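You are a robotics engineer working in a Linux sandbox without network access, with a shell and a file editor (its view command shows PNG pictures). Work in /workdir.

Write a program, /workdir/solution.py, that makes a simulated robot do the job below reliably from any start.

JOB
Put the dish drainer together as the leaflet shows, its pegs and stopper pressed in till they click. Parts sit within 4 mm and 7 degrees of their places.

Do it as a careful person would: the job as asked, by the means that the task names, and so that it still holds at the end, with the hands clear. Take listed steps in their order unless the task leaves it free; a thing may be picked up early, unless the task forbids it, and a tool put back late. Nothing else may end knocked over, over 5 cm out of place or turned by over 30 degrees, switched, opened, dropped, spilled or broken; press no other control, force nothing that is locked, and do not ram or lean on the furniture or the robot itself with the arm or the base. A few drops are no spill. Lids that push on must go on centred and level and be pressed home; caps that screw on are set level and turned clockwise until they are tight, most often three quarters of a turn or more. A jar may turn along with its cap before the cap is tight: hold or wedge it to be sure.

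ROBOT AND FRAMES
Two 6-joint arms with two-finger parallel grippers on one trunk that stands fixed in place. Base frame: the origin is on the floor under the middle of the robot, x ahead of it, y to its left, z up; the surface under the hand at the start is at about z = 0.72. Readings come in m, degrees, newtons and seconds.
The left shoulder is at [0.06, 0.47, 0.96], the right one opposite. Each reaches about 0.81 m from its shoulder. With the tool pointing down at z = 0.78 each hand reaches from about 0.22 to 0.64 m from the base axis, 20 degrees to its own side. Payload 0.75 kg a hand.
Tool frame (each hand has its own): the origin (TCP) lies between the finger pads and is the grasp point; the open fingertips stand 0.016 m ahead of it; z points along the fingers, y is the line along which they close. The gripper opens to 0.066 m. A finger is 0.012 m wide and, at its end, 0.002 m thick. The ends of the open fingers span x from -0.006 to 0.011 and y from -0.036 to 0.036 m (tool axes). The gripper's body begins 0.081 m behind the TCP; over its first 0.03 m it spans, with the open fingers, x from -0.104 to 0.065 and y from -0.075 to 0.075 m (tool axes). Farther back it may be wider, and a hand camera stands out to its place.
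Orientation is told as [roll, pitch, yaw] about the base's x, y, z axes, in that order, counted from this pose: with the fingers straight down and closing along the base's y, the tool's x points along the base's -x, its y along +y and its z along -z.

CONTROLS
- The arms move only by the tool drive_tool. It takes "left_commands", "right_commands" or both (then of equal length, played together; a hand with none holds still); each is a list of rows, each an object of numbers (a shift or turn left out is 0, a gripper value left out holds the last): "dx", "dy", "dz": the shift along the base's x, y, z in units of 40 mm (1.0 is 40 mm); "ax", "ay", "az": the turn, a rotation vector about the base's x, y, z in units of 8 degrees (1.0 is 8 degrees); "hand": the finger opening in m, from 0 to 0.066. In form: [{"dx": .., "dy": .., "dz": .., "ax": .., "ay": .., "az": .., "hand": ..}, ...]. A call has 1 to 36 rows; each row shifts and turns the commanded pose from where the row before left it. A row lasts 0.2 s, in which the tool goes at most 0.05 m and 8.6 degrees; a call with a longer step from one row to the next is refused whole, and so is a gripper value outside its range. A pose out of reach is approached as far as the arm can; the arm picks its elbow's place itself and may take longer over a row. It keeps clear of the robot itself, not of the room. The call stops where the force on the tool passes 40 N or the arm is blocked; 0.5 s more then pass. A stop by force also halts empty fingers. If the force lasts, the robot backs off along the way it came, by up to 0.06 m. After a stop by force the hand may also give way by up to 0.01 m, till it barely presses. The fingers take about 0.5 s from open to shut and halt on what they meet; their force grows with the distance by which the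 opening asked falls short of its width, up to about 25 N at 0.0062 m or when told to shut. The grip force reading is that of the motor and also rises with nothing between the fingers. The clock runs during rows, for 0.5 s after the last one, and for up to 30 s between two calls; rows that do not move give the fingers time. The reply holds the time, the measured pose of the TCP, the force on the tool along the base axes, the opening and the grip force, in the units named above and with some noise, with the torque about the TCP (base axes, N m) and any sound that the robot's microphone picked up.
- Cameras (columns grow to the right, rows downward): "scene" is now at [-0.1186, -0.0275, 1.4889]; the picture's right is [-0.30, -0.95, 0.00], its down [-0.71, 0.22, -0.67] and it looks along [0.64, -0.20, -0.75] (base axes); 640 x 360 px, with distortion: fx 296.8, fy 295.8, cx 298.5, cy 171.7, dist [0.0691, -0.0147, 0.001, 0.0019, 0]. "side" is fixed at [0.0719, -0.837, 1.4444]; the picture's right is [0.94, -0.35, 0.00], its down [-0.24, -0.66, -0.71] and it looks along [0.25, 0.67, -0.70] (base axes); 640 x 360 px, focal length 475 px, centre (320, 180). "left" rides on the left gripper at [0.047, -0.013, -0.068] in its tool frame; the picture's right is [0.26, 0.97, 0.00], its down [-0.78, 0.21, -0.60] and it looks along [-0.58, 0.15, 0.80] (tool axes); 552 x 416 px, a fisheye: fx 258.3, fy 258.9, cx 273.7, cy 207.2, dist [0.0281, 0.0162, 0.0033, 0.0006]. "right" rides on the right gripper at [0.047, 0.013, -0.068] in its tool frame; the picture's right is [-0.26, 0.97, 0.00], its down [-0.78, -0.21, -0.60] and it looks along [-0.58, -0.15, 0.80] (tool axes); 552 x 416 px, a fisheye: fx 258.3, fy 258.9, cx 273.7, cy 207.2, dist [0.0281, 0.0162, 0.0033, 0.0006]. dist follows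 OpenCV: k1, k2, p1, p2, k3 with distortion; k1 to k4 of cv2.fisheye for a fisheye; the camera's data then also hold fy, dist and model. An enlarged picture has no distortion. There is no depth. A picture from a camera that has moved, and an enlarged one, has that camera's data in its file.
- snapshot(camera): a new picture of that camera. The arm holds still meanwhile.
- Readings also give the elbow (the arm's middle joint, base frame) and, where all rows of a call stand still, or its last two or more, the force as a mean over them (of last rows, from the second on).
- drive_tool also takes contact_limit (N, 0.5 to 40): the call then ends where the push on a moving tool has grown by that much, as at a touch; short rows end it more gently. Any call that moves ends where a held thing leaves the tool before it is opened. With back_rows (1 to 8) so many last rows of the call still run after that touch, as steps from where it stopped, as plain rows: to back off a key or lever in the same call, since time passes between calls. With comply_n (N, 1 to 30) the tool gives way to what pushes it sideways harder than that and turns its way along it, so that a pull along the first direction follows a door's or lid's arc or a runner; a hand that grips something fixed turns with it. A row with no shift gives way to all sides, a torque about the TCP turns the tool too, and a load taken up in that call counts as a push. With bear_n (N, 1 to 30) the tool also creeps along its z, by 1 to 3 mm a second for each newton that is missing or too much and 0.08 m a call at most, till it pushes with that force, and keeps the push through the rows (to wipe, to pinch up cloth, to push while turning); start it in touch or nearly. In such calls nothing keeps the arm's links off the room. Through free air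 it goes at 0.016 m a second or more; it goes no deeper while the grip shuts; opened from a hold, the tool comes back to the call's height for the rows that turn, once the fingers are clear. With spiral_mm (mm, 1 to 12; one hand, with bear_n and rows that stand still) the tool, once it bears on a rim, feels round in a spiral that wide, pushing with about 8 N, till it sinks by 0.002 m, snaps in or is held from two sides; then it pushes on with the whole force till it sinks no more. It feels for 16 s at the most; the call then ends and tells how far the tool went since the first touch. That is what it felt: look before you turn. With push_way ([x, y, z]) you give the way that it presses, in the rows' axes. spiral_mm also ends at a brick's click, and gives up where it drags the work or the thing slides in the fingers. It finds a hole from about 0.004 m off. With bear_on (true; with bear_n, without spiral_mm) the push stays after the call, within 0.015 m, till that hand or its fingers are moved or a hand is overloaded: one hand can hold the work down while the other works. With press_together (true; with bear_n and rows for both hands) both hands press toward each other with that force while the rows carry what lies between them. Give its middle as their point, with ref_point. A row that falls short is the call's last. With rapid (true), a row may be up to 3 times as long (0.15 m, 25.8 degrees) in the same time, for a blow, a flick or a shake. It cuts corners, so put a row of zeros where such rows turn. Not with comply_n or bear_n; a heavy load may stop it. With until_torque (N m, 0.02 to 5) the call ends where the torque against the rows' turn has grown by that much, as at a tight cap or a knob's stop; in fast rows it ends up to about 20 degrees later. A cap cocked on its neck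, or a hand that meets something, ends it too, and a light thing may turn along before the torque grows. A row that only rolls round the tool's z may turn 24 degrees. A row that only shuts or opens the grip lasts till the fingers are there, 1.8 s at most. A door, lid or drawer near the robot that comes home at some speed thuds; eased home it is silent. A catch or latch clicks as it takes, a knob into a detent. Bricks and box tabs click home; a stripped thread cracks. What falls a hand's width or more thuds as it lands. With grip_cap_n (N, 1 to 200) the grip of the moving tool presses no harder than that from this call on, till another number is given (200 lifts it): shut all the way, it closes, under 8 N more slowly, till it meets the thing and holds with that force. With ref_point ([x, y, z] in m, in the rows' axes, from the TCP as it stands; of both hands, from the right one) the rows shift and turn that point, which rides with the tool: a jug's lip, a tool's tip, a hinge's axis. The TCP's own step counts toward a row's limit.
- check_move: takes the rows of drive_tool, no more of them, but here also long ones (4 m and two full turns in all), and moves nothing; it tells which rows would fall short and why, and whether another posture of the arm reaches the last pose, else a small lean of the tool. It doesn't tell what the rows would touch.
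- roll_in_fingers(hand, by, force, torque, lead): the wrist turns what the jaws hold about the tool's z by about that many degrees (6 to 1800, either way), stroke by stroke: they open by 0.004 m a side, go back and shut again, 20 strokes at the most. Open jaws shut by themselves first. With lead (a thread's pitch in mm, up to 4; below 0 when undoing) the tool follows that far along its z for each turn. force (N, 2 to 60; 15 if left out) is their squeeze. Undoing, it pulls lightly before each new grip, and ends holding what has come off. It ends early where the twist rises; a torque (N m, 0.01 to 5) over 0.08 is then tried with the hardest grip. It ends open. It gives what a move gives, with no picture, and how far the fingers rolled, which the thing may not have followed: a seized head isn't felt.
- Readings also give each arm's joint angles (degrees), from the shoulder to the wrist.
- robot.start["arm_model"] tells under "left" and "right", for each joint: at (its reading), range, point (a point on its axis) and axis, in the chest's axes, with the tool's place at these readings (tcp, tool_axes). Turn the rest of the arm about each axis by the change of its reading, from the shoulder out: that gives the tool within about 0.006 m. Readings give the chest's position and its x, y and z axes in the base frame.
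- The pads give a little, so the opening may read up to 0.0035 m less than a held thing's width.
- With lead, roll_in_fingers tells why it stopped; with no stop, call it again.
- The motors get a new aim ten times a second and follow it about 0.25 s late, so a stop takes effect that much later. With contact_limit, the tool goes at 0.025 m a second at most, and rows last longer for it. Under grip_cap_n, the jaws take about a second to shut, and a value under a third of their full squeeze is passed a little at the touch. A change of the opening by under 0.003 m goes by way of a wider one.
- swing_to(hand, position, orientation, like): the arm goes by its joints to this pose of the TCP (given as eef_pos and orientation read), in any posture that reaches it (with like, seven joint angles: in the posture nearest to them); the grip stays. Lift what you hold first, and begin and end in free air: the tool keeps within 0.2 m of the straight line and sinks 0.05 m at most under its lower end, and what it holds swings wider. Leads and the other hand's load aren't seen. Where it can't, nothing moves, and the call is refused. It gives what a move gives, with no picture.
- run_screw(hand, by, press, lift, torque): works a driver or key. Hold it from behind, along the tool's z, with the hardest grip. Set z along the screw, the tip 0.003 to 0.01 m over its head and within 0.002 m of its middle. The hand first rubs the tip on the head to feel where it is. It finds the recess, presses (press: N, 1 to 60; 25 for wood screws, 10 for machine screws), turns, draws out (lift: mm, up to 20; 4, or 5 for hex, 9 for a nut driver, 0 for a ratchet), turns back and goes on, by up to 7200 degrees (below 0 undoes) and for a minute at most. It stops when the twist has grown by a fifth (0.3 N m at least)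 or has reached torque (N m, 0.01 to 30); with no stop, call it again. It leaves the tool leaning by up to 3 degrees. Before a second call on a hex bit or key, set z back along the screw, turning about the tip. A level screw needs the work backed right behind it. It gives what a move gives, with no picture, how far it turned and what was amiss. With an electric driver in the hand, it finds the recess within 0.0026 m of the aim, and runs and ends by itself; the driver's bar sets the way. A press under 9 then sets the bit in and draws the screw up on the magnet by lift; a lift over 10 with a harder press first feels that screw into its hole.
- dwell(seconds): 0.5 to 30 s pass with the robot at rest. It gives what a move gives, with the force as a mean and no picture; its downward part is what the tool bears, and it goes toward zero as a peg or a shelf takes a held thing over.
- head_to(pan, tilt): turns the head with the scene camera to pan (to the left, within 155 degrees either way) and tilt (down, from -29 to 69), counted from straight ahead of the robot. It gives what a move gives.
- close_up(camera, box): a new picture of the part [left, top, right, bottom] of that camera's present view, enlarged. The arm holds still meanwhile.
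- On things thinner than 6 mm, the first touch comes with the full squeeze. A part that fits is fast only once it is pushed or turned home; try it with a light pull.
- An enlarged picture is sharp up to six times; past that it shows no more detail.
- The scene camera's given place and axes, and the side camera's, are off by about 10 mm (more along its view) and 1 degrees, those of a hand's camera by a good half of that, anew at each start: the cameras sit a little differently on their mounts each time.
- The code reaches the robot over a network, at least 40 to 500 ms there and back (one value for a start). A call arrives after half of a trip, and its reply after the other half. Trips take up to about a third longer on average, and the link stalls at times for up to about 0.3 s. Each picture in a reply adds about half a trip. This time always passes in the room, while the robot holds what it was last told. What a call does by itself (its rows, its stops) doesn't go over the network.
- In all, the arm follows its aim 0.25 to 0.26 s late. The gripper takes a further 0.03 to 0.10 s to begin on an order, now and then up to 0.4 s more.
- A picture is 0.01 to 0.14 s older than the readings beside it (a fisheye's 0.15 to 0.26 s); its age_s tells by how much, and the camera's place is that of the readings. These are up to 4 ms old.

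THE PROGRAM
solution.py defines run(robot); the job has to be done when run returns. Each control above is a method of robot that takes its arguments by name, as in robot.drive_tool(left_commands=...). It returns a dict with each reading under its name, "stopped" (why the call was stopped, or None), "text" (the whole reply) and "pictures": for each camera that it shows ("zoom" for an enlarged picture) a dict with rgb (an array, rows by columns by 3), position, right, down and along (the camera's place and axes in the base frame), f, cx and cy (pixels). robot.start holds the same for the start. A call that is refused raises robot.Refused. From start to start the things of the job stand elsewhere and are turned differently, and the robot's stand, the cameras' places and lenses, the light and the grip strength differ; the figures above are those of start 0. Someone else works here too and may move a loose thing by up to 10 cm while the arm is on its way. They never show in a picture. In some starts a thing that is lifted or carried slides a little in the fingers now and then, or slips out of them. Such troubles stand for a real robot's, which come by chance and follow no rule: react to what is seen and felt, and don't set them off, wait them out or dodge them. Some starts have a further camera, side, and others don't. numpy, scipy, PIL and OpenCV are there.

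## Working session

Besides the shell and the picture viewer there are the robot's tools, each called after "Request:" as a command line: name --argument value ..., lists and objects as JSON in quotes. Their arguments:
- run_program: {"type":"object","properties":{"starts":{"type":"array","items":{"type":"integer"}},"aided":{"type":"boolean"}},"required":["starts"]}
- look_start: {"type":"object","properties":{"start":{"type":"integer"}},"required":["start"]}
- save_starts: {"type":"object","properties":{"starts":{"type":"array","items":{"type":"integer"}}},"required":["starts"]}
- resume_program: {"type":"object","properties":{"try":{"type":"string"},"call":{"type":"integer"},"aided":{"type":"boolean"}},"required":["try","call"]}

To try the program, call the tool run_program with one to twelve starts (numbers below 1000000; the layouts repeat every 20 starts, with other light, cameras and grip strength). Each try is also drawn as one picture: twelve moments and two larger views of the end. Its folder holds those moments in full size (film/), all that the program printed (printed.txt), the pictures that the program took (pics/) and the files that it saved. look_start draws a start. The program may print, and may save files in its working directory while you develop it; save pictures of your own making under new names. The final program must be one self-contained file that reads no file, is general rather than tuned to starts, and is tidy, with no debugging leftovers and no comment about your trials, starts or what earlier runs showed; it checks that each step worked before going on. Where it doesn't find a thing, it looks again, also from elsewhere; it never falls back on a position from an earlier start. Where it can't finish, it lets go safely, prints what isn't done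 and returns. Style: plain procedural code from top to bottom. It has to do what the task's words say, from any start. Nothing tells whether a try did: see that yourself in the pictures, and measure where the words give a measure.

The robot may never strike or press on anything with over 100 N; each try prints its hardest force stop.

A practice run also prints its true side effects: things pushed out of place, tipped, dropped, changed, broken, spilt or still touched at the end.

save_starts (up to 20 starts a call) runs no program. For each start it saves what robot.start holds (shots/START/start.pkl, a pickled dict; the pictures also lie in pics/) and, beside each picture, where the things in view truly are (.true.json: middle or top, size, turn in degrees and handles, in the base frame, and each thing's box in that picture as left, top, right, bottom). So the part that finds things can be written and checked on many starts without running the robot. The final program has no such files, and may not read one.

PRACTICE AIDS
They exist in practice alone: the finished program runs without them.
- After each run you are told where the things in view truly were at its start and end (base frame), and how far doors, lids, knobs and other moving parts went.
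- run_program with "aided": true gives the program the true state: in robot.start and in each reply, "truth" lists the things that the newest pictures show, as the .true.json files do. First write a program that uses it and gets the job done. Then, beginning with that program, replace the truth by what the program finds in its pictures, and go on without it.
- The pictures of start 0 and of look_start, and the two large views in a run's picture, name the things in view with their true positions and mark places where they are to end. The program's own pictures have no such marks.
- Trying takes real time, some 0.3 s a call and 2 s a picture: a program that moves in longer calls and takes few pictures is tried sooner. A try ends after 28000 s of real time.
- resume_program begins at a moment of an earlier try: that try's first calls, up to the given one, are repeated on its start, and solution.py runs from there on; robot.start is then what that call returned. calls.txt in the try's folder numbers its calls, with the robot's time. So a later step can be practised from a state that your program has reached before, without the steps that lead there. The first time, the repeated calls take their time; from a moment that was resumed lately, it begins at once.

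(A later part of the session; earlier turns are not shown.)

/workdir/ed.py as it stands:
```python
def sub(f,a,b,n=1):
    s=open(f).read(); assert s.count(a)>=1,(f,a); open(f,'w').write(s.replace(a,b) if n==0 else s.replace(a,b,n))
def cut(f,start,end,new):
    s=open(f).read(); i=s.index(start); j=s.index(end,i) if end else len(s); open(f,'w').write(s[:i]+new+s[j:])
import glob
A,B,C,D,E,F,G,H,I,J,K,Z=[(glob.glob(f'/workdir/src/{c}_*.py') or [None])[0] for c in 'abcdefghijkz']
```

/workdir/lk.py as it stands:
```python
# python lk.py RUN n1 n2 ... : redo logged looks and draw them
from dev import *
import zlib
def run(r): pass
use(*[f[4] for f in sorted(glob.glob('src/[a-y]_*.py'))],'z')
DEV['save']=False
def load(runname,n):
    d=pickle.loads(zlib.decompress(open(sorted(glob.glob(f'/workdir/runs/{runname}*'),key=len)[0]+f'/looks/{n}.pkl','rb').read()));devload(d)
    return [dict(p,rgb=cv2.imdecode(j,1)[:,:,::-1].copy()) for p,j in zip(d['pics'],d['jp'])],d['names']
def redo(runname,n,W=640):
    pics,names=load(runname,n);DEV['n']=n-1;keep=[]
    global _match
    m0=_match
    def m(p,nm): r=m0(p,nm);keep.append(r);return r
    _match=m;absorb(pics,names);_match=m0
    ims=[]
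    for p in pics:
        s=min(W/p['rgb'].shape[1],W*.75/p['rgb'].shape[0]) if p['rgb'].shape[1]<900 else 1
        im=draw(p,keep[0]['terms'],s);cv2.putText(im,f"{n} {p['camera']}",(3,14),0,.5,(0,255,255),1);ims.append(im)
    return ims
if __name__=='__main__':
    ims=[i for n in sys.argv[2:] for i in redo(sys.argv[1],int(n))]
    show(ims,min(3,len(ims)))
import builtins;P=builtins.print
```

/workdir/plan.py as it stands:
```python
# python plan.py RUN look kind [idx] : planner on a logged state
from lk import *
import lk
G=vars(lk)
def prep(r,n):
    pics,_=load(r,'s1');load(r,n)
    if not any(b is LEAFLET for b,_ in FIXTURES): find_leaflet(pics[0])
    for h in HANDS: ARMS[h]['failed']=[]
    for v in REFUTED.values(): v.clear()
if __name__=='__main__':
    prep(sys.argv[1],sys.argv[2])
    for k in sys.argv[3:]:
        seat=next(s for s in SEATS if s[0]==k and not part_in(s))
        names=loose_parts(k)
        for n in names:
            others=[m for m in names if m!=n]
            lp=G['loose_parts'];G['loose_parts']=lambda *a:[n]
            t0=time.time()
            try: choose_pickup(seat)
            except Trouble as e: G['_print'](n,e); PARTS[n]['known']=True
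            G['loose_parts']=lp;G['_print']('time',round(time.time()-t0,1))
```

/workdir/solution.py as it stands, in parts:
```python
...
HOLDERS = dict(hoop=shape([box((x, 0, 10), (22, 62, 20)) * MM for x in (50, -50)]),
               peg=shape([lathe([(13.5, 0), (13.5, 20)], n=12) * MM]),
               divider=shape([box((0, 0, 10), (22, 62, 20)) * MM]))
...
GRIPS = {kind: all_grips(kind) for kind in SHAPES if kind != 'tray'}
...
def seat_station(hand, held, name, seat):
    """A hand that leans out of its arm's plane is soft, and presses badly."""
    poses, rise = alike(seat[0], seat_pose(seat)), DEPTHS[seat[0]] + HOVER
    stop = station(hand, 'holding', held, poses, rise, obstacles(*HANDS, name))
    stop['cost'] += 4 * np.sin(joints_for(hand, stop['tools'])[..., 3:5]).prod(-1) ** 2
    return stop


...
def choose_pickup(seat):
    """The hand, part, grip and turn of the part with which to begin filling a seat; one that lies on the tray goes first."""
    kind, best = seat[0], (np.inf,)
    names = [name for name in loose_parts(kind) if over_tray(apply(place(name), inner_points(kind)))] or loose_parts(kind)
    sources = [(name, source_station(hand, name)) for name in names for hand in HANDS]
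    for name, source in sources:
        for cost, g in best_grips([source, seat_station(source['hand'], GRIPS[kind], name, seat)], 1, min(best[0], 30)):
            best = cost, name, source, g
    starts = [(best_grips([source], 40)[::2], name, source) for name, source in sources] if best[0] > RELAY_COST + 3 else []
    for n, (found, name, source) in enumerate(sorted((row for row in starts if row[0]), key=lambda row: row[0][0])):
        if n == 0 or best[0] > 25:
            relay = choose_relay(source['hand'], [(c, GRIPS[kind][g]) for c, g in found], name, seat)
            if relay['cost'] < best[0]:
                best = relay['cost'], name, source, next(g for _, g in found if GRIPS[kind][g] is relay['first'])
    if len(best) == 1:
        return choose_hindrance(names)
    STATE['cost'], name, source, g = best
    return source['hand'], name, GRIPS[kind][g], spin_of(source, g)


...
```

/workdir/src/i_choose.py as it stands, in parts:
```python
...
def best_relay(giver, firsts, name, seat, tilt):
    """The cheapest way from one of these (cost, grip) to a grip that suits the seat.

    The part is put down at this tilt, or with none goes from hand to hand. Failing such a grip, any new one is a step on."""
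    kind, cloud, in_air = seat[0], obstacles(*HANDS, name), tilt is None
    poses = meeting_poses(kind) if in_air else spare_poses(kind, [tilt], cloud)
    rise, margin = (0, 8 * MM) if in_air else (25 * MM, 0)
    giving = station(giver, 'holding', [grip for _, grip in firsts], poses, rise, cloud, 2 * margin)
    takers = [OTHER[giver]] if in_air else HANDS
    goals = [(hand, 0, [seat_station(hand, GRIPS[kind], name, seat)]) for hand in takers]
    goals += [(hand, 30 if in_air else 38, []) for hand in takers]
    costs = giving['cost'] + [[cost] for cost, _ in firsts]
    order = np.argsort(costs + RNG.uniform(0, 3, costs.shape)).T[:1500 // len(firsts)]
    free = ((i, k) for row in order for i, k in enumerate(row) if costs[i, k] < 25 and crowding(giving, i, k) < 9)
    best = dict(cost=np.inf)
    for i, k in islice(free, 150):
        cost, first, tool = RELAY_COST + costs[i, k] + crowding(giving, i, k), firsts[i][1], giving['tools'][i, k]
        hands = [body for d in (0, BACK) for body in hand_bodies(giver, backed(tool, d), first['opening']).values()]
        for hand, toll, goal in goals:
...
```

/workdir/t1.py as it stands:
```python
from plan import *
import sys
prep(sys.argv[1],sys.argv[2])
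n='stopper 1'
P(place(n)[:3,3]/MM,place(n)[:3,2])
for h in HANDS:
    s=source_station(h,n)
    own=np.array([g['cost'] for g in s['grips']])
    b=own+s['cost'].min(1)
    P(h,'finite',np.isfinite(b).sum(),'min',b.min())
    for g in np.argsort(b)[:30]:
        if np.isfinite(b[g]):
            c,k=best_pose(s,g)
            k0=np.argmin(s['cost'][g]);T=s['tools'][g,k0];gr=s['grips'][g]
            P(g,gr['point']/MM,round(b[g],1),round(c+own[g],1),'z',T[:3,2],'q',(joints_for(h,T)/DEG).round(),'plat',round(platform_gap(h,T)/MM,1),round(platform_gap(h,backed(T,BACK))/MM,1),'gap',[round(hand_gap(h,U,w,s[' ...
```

```bash
cd /workdir && grep "PICK\|PUTDOWN\|HANDOVER\|SETASIDE\|PRINT" /tmp/dry10.txt | head -12; grep "PICK\|PUTDOWN\|HANDOVER\|SETASIDE\|PRINT" /tmp/dry10.txt | tail -8; python t1.py 023_start250 17 | head -12; python plan.py 023_start250 17 stopper; cat src/*.py > solution.py; python -c "import solution"
```

```text
[0 0s] PICK right stopper 1 cost 13.7 [0. 0. 8.] z [ 0.25 -0.18 -0.95] at [-226.77 -356.91    8.33] axis [-0.9   0.06 -0.43]
[5 16s] PUTDOWN right [-175.25 -383.83    7.38] [-0.11  0.72  0.68]
[9 32s] PICK right stopper 1 cost 0.4 [ 0.  0. 19.] z [ 0.12 -0.65 -0.75] at [-175.34 -383.76    5.39] axis [-0.11  0.72  0.68]
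[23 84s] PICK left rail 2 cost 0.7 [ 0.    0.   13.21] z [-0.06 -0.17 -0.98] at [-191.     80.32   -0.45] axis [-0.01  0.01  1.  ]
[38 137s] PICK left rail 1 cost 6.3 [ 0.   60.   14.64] z [ 0.02 -0.5  -0.87] at [-193.08 -214.38   -0.26] axis [-0.01  0.    1.  ]
[51 180s] PICK left hoop 6 cost 1.3 [12.  0. 95.] z [-0.34 -0.33 -0.88] at [ -5.72 282.16   0.01] axis [ 0.02 -0.02  1.  ]
[65 225s] PICK left hoop 4 cost 0.8 [ 0.  0. 95.] z [-0.33 -0.34 -0.88] at [-46.16 280.22  -0.11] axis [ 0.01 -0.01  1.  ]
[79 273s] PICK left hoop 3 cost 0.6 [ 0.  0. 95.] z [-0.35 -0.17 -0.92] at [-84.31 280.26  -0.1 ] axis [ 0.01 -0.01  1.  ]
[93 318s] PICK left hoop 5 cost 0.3 [ 0.  0. 95.] z [-0.17 -0.16 -0.97] at [ 30.96 280.96   0.07] axis [-0.   -0.02  1.  ]
[107 364s] PICK left hoop 2 cost 0.4 [ 0.  0. 95.] z [ 0.15 -0.   -0.99] at [ 68.25 280.26  -0.01] axis [ 0.02 -0.    1.  ]
[121 408s] PICK left hoop 1 cost 0.7 [ 0.  0. 95.] z [ 0.16 -0.17 -0.97] at [108.38 281.2   -0.05] axis [ 0.01 -0.01  1.  ]
[136 456s] PICK right peg 3 cost 17.0 [ 0.  0. 90.] z [ 0.18 -0.68 -0.71] at [  22.57 -343.79   -0.03] axis [-0.  0.  1.]
[136 456s] PICK right peg 3 cost 17.0 [ 0.  0. 90.] z [ 0.18 -0.68 -0.71] at [  22.57 -343.79   -0.03] axis [-0.  0.  1.]
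[143 483s] PUTDOWN right [-193.51  177.04    7.95] [ 0. -1.  0.]
[149 511s] PICK right peg 1 cost 8.8 [ 0.  0. 50.] z [ 0.75 -0.43 -0.5 ] at [ -37.25 -343.73   -0.01] axis [-0.  0.  1.]
[154 529s] HANDOVER right 5.9 [  0.   0. 112.]
[172 596s] PICK left peg 3 cost 5.9 [ 0.  0. 50.] z [ 0.    0.51 -0.86] at [-193.49  177.      6.89] axis [-0.   -1.   -0.01]
[187 648s] PICK right peg 2 cost 1.4 [  0.   0. 112.] z [ 0.45  0.45 -0.77] at [  82.56 -343.97   -0.  ] axis [0. 0. 1.]
[203 705s] PICK right cup 1 cost 0.6 [ 0.  0. 76.] z [ 0.33  0.02 -0.94] at [ -11.45 -418.23   -4.58] axis [-0.   -0.13  0.99]
[217 748s] PICK right divider 1 cost 2.1 [ 0.  12.  99.5] z [ 0.01 -0.5  -0.87] at [ -50.12 -244.61   -0.02] axis [-0.  0.  1.]
[-226.3 -357.3    7.7] [-0.84  0.01 -0.54]
left finite 0 min inf
right finite 63 min 4.000072195340701
248 [0. 0. 8.] 4.0 inf z [-0.6   0.03 -0.8 ] q [ 20.  41. 106.  11.  68.   2.] plat 18.0 18.0 gap [np.float64(-7.4), np.float64(-7.4), np.float64(-20.3)]
246 [0. 0. 8.] 4.0 4.4 z [-0.46  0.04 -0.89] q [ 21.  35. 114.  11.  56.   3.] plat 18.0 18.0 gap [np.float64(3.9), np.float64(5.0), np.float64(5.0)]
244 [0. 0. 8.] 4.0 4.0 z [-0.3   0.05 -0.95] q [ 23.  30. 122.  11.  43.   4.] plat 18.0 18.0 gap [np.float64(6.7), np.float64(7.1), np.float64(24.8)]
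242 [0. 0. 8.] 4.0 4.0 z [-0.13 -0.14 -0.98] q [ 32.  27. 125.  -8.  38.  38.] plat 18.0 18.0 gap [np.float64(5.2), np.float64(6.3), np.float64(22.7)]
235 [0. 0. 8.] 4.0 inf z [ 0.48 -0.44 -0.76] q [ 59.  34. 135. -74.  44. -50.] plat -23.0 -34.2 gap [np.float64(-9.8), np.float64(-9.8), np.float64(-28.2)]
237 [0. 0. 8.] 4.1 inf z [ 0.33 -0.43 -0.84] q [ 53.  31. 133. -60.  40. -68.] plat -27.4 -26.1 gap [np.float64(-19.4), np.float64(-19.4), np.float64(-25.1)]
240 [0. 0. 8.] 4.1 4.2 z [-0.   -0.37 -0.93] q [ 42.  30. 124. -28.  43.  73.] plat 18.0 18.0 gap [np.float64(0.4), np.float64(2.9), np.float64(21.0)]
239 [0. 0. 8.] 4.1 inf z [ 0.09 -0.61 -0.79] q [ 50.  37. 118. -38.  57. -86.] plat -0.9 0.5 gap [np.float64(-4.3), np.float64(-0.5), np.float64(6.3)]
233 [0. 0. 8.] 4.1 inf z [ 0.62 -0.43 -0.65] q [ 64.  39. 137. -84.  51. -35.] plat -37.3 -35.3 gap [np.float64(-30.9), np.float64(-30.9), np.float64(-31.7)]
[0 0s] PICK right stopper 1 cost 12.2 [0. 0. 8.] z [-0.3   0.05 -0.95] at [-226.3 -357.3    7.7] axis [-0.84  0.01 -0.54]
time 7.6
```

```bash
cd /workdir && grep -h "PICK.*peg\|HANDOVER\|PUTDOWN" runs/023_start250/out.txt runs/023_start242/out.txt  runs/023_start243/out.txt runs/023_start252/out.txt runs/023_start254/out.txt | cut -c1-150; for i in 4 5 6 18 16; do echo $i; grep  "PICK.*peg\|HANDOVER\|PUTDOWN" /tmp/dry$i.txt | cut -c1-150; done
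```

```text
[43 110s] HANDOVER right 8.5 [ 0.  0. 24.]
[347 641s] PICK right peg 1 cost 8.9 [ 0.  0. 50.] z [ 0.75 -0.43 -0.5 ] at [ -37.69 -343.43   -0.04] axis [-0.  0.  1.]
[358 677s] HANDOVER right 5.9 [  0.   0. 112.]
[395 774s] PICK right peg 3 cost 9.5 [  0.   0. 112.] z [ 0.26  0.07 -0.96] at [  22.08 -343.27    0.99] axis [-0.01  0.    1.  ]
[405 799s] HANDOVER right 12.1 [ 0.  0. 72.]
[442 897s] PICK right peg 2 cost 2.1 [  0.   0. 112.] z [ 0.62 -0.17 -0.77] at [  81.13 -343.11    0.55] axis [-0.  0.  1.]
[381 690s] PICK right peg 3 cost 3.6 [  0.   0. 112.] z [ 0.22  0.84 -0.5 ] at [ -36.25 -343.96    0.05] axis [ 0.   -0.01  1.  ]
[414 767s] PICK right peg 2 cost 8.3 [ 0.  0. 50.] z [ 0.22  0.84 -0.5 ] at [  22.04 -343.52    2.39] axis [ 0. -0.  1.]
[425 800s] HANDOVER right 5.5 [  0.   0. 112.]
[461 883s] PICK right peg 1 cost 0.9 [  0.   0. 112.] z [ 0.55 -0.32 -0.77] at [  81.02 -343.2     3.19] axis [ 0. -0.  1.]
[107 259s] PUTDOWN right [-168.12 -113.39    1.  ] [0. 0. 1.]
[357 764s] PICK right peg 3 cost 8.4 [ 0.  0. 50.] z [ 0.22  0.84 -0.49] at [ -35.65 -344.13   -0.16] axis [ 0.   -0.01  1.  ]
[368 800s] HANDOVER right 5.5 [  0.   0. 112.]
[403 884s] PICK right peg 2 cost 8.7 [ 0.  0. 50.] z [ 0.43  0.75 -0.49] at [  24.89 -343.98    0.05] axis [-0.   -0.01  1.  ]
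[414 922s] HANDOVER right 5.2 [  0.   0. 112.]
[451 1013s] PICK right peg 1 cost 4.5 [  0.   0. 112.] z [ 0.84 -0.22 -0.5 ] at [  84.21 -344.32    0.36] axis [-0. -0.  1.]
[122 235s] PUTDOWN right [-190.39   34.46    1.  ] [0. 0. 1.]
[431 746s] PICK right peg 1 cost 8.6 [ 0.  0. 50.] z [ 0.43  0.75 -0.5 ] at [ -36.08 -344.14    0.06] axis [ 0. -0.  1.]
[443 782s] HANDOVER right 6.0 [  0.   0. 112.]
[490 896s] PICK right peg 3 cost 8.1 [ 0.  0. 50.] z [ 0.44  0.75 -0.49] at [  24.73 -344.64    1.14] axis [-0.02  0.    1.  ]
[501 924s] HANDOVER right 5.5 [  0.   0. 112.]
[536 998s] PICK right peg 2 cost 3.9 [  0.   0. 112.] z [ 0.55  0.54 -0.64] at [  82.88 -343.89    2.89] axis [-0.02  0.    1.  ]
[119 222s] PUTDOWN right [-174.95  -32.08    1.  ] [0. 0. 1.]
[140 263s] PUTDOWN left [ 49.18 488.58  -9.  ] [0. 0. 1.]
[167 344s] PUTDOWN left [-186.41  240.68    1.  ] [0. 0. 1.]
[190 386s] PUTDOWN left [-183.26  -55.74    1.  ] [0. 0. 1.]
[214 439s] PUTDOWN left [-100.59  496.71   -9.  ] [0. 0. 1.]
[235 476s] PUTDOWN left [  4.14 498.8   -9.  ] [0. 0. 1.]
[255 505s] PUTDOWN left [ 46.3  476.08  -9.  ] [0. 0. 1.]
[277 538s] PUTDOWN left [-47.43 497.71  -9.  ] [0. 0. 1.]
[298 575s] PUTDOWN left [-188.03  -72.91    1.  ] [0. 0. 1.]
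[320 620s] PUTDOWN left [-184.04    8.57    1.  ] [0. 0. 1.]
[340 650s] PUTDOWN left [ 45.92 484.15  -9.  ] [0. 0. 1.]
[361 685s] PUTDOWN left [-191.45  -37.5     1.  ] [0. 0. 1.]
[383 732s] PUTDOWN left [-176.71  271.76    1.  ] [0. 0. 1.]
[403 766s] PUTDOWN left [-114.46  499.04   -9.  ] [0. 0. 1.]
[424 805s] PUTDOWN left [-180.31  -96.      1.  ] [0. 0. 1.]
[445 844s] PUTDOWN left [ 41.54 486.96  -9.  ] [0. 0. 1.]
[457 872s] PICK right peg 1 cost 5.5 [  0.   0. 112.] z [ 0.44  0.75 -0.5 ] at [ -34.5  -344.59   -1.27] axis [-0. -0.  1.]
[467 890s] HANDOVER right 10.7 [ 0.  0. 50.]
[503 969s] PICK right peg 2 cost 10.2 [  0.   0. 112.] z [ 0.26  0.07 -0.96] at [  24.11 -344.27    0.69] axis [-0.01  0.    1.  ]
[513 998s] HANDOVER right 10.1 [ 0.  0. 50.]
[552 1082s] PICK right peg 3 cost 1.0 [  0.   0. 112.] z [ 0.46  0.46 -0.76] at [  84.07 -344.34    0.22] axis [-0. -0.  1.]
4
[125 417s] PICK right peg 1 cost 9.8 [ 0.  0. 72.] z [ 0.75 -0.43 -0.5 ] at [ -35. -345.    0.] axis [0. 0. 1.]
[132 445s] HANDOVER right 6.5 [  0.   0. 112.]
[150 511s] PICK right peg 2 cost 8.1 [ 0.  0. 50.] z [-0.    0.87 -0.5 ] at [  25. -345.    0.] axis [0. 0. 1.]
[156 533s] HANDOVER right 5.2 [  0.   0. 112.]
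[175 601s] PICK right peg 3 cost 3.4 [  0.   0. 112.] z [ 0.74 -0.2  -0.64] at [  85. -345.    0.] axis [0. 0. 1.]
5
[127 419s] PICK right peg 1 cost 9.1 [ 0.  0. 50.] z [ 0.75 -0.43 -0.5 ] at [ -35. -345.    0.] axis [0. 0. 1.]
[133 440s] HANDOVER right 5.8 [  0.   0. 112.]
[152 504s] PICK right peg 2 cost 9.4 [  0.   0. 112.] z [ 0.25  0.07 -0.97] at [  25. -345.    0.] axis [0. 0. 1.]
[157 524s] HANDOVER right 9.2 [ 0.  0. 50.]
[175 588s] PICK right peg 3 cost 1.5 [  0.   0. 112.] z [ 0.45  0.45 -0.77] at [  85. -345.    0.] axis [0. 0. 1.]
6
[132 442s] PICK right peg 2 cost 8.8 [ 0.  0. 50.] z [-0.    0.87 -0.5 ] at [  25. -345.    0.] axis [0. 0. 1.]
[138 465s] HANDOVER right 5.8 [  0.   0. 112.]
[155 527s] PICK right peg 1 cost 8.4 [ 0.  0. 50.] z [-0.22  0.84 -0.5 ] at [ -35. -345.    0.] axis [0. 0. 1.]
[161 549s] HANDOVER right 5.5 [  0.   0. 112.]
[180 620s] PICK right peg 3 cost 1.5 [  0.   0. 112.] z [ 0.45  0.45 -0.77] at [  85. -345.    0.] axis [0. 0. 1.]
18
[129 427s] PICK right peg 1 cost 9.1 [ 0.  0. 50.] z [ 0.68 -0.18 -0.71] at [ -35. -345.    0.] axis [0. 0. 1.]
[137 461s] HANDOVER right 6.6 [  0.   0. 112.]
[158 545s] PICK right peg 3 cost 7.9 [ 0.  0. 50.] z [ 0.22  0.84 -0.5 ] at [  85. -345.    0.] axis [0. 0. 1.]
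[163 564s] HANDOVER right 5.1 [  0.   0. 112.]
[181 633s] PICK right peg 2 cost 1.2 [  0.   0. 112.] z [ 0.32  0.56 -0.77] at [  25. -345.    0.] axis [0. 0. 1.]
16
[132 444s] PICK right peg 3 cost 3.8 [  0.   0. 112.] z [ 0.2   0.74 -0.64] at [  83.   -344.23    0.03] axis [ 0. -0.  1.]
[147 498s] PICK right peg 1 cost 7.9 [ 0.  0. 50.] z [ 0.75 -0.43 -0.51] at [ -36.93 -343.77    0.08] axis [ 0.01 -0.01  1.  ]
[153 520s] HANDOVER right 5.1 [  0.   0. 112.]
[171 588s] PICK right peg 2 cost 0.9 [  0.   0. 112.] z [ 0.48 -0.13 -0.87] at [  23.99 -344.34    0.04] axis [ 0. -0.  1.]
```

```bash
cd /workdir && python - <<'E'
from ed import *
sub(I,"if n == 0 or best[0] > 25:","if n == 0 or best[0] > (12 if n < 3 else 25):")
sub(I,"""    goals = [(hand, 0, [seat_station(hand, GRIPS[kind], name, seat)]) for hand in takers]
""","""    laid_down = kind in HOLDERS and not in_air
    goals = [(hand, 6 * laid_down, [seat_station(hand, GRIPS[kind], name, seat)]) for hand in takers]
""")
E
(timeout 560 python dry.py 10 > /tmp/d1.txt 2>&1 &  timeout 560 python dry.py 14 > /tmp/d2.txt 2>&1; wait); cat /tmp/d1.txt /tmp/d2.txt; grep  "PICK.*peg\|HANDOVER\|PUTDOWN" /tmp/dry10.txt /tmp/dry14.txt | cut -c1-170; cat src/*.py > solution.py; rm -rf src_025; cp -r src src_025
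```

```text
10 True 235 calls 268 pics 820 s; cpu 100 {'HANDOVER': 2, 'PUTDOWN': 1} 
14 True 232 calls 251 pics 811 s; cpu 25 {'HANDOVER': 1, 'DRAW': 1} 
/tmp/dry10.txt:[5 16s] PUTDOWN right [-175.25 -383.83    7.38] [-0.11  0.72  0.68]
/tmp/dry10.txt:[136 456s] PICK right peg 1 cost 8.6 [ 0.  0. 50.] z [ 0.75 -0.43 -0.5 ] at [ -37.25 -343.73   -0.01] axis [-0.  0.  1.]
/tmp/dry10.txt:[143 486s] HANDOVER right 5.9 [  0.   0. 112.]
/tmp/dry10.txt:[161 556s] PICK right peg 3 cost 9.3 [  0.   0. 112.] z [ 0.25  0.07 -0.97] at [  22.57 -343.79   -0.03] axis [-0.  0.  1.]
/tmp/dry10.txt:[167 577s] HANDOVER right 9.1 [ 0.  0. 50.]
/tmp/dry10.txt:[183 638s] PICK right peg 2 cost 1.4 [  0.   0. 112.] z [ 0.45  0.45 -0.77] at [  82.56 -343.97   -0.  ] axis [0. 0. 1.]
/tmp/dry14.txt:[140 476s] PICK right peg 1 cost 3.1 [  0.   0. 112.] z [ 0.   -0.76 -0.64] at [ -38.68 -342.62    0.  ] axis [-0. -0.  1.]
/tmp/dry14.txt:[156 541s] PICK right peg 3 cost 9.1 [  0.   0. 112.] z [ 0.25  0.07 -0.97] at [  21.31 -342.64    0.01] axis [-0. -0.  1.]
/tmp/dry14.txt:[161 559s] HANDOVER right 9.0 [ 0.  0. 50.]
/tmp/dry14.txt:[179 625s] PICK right peg 2 cost 0.9 [  0.   0. 112.] z [ 0.45  0.46 -0.76] at [  81.37 -342.85    0.02] axis [ 0. -0.  1.]
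```

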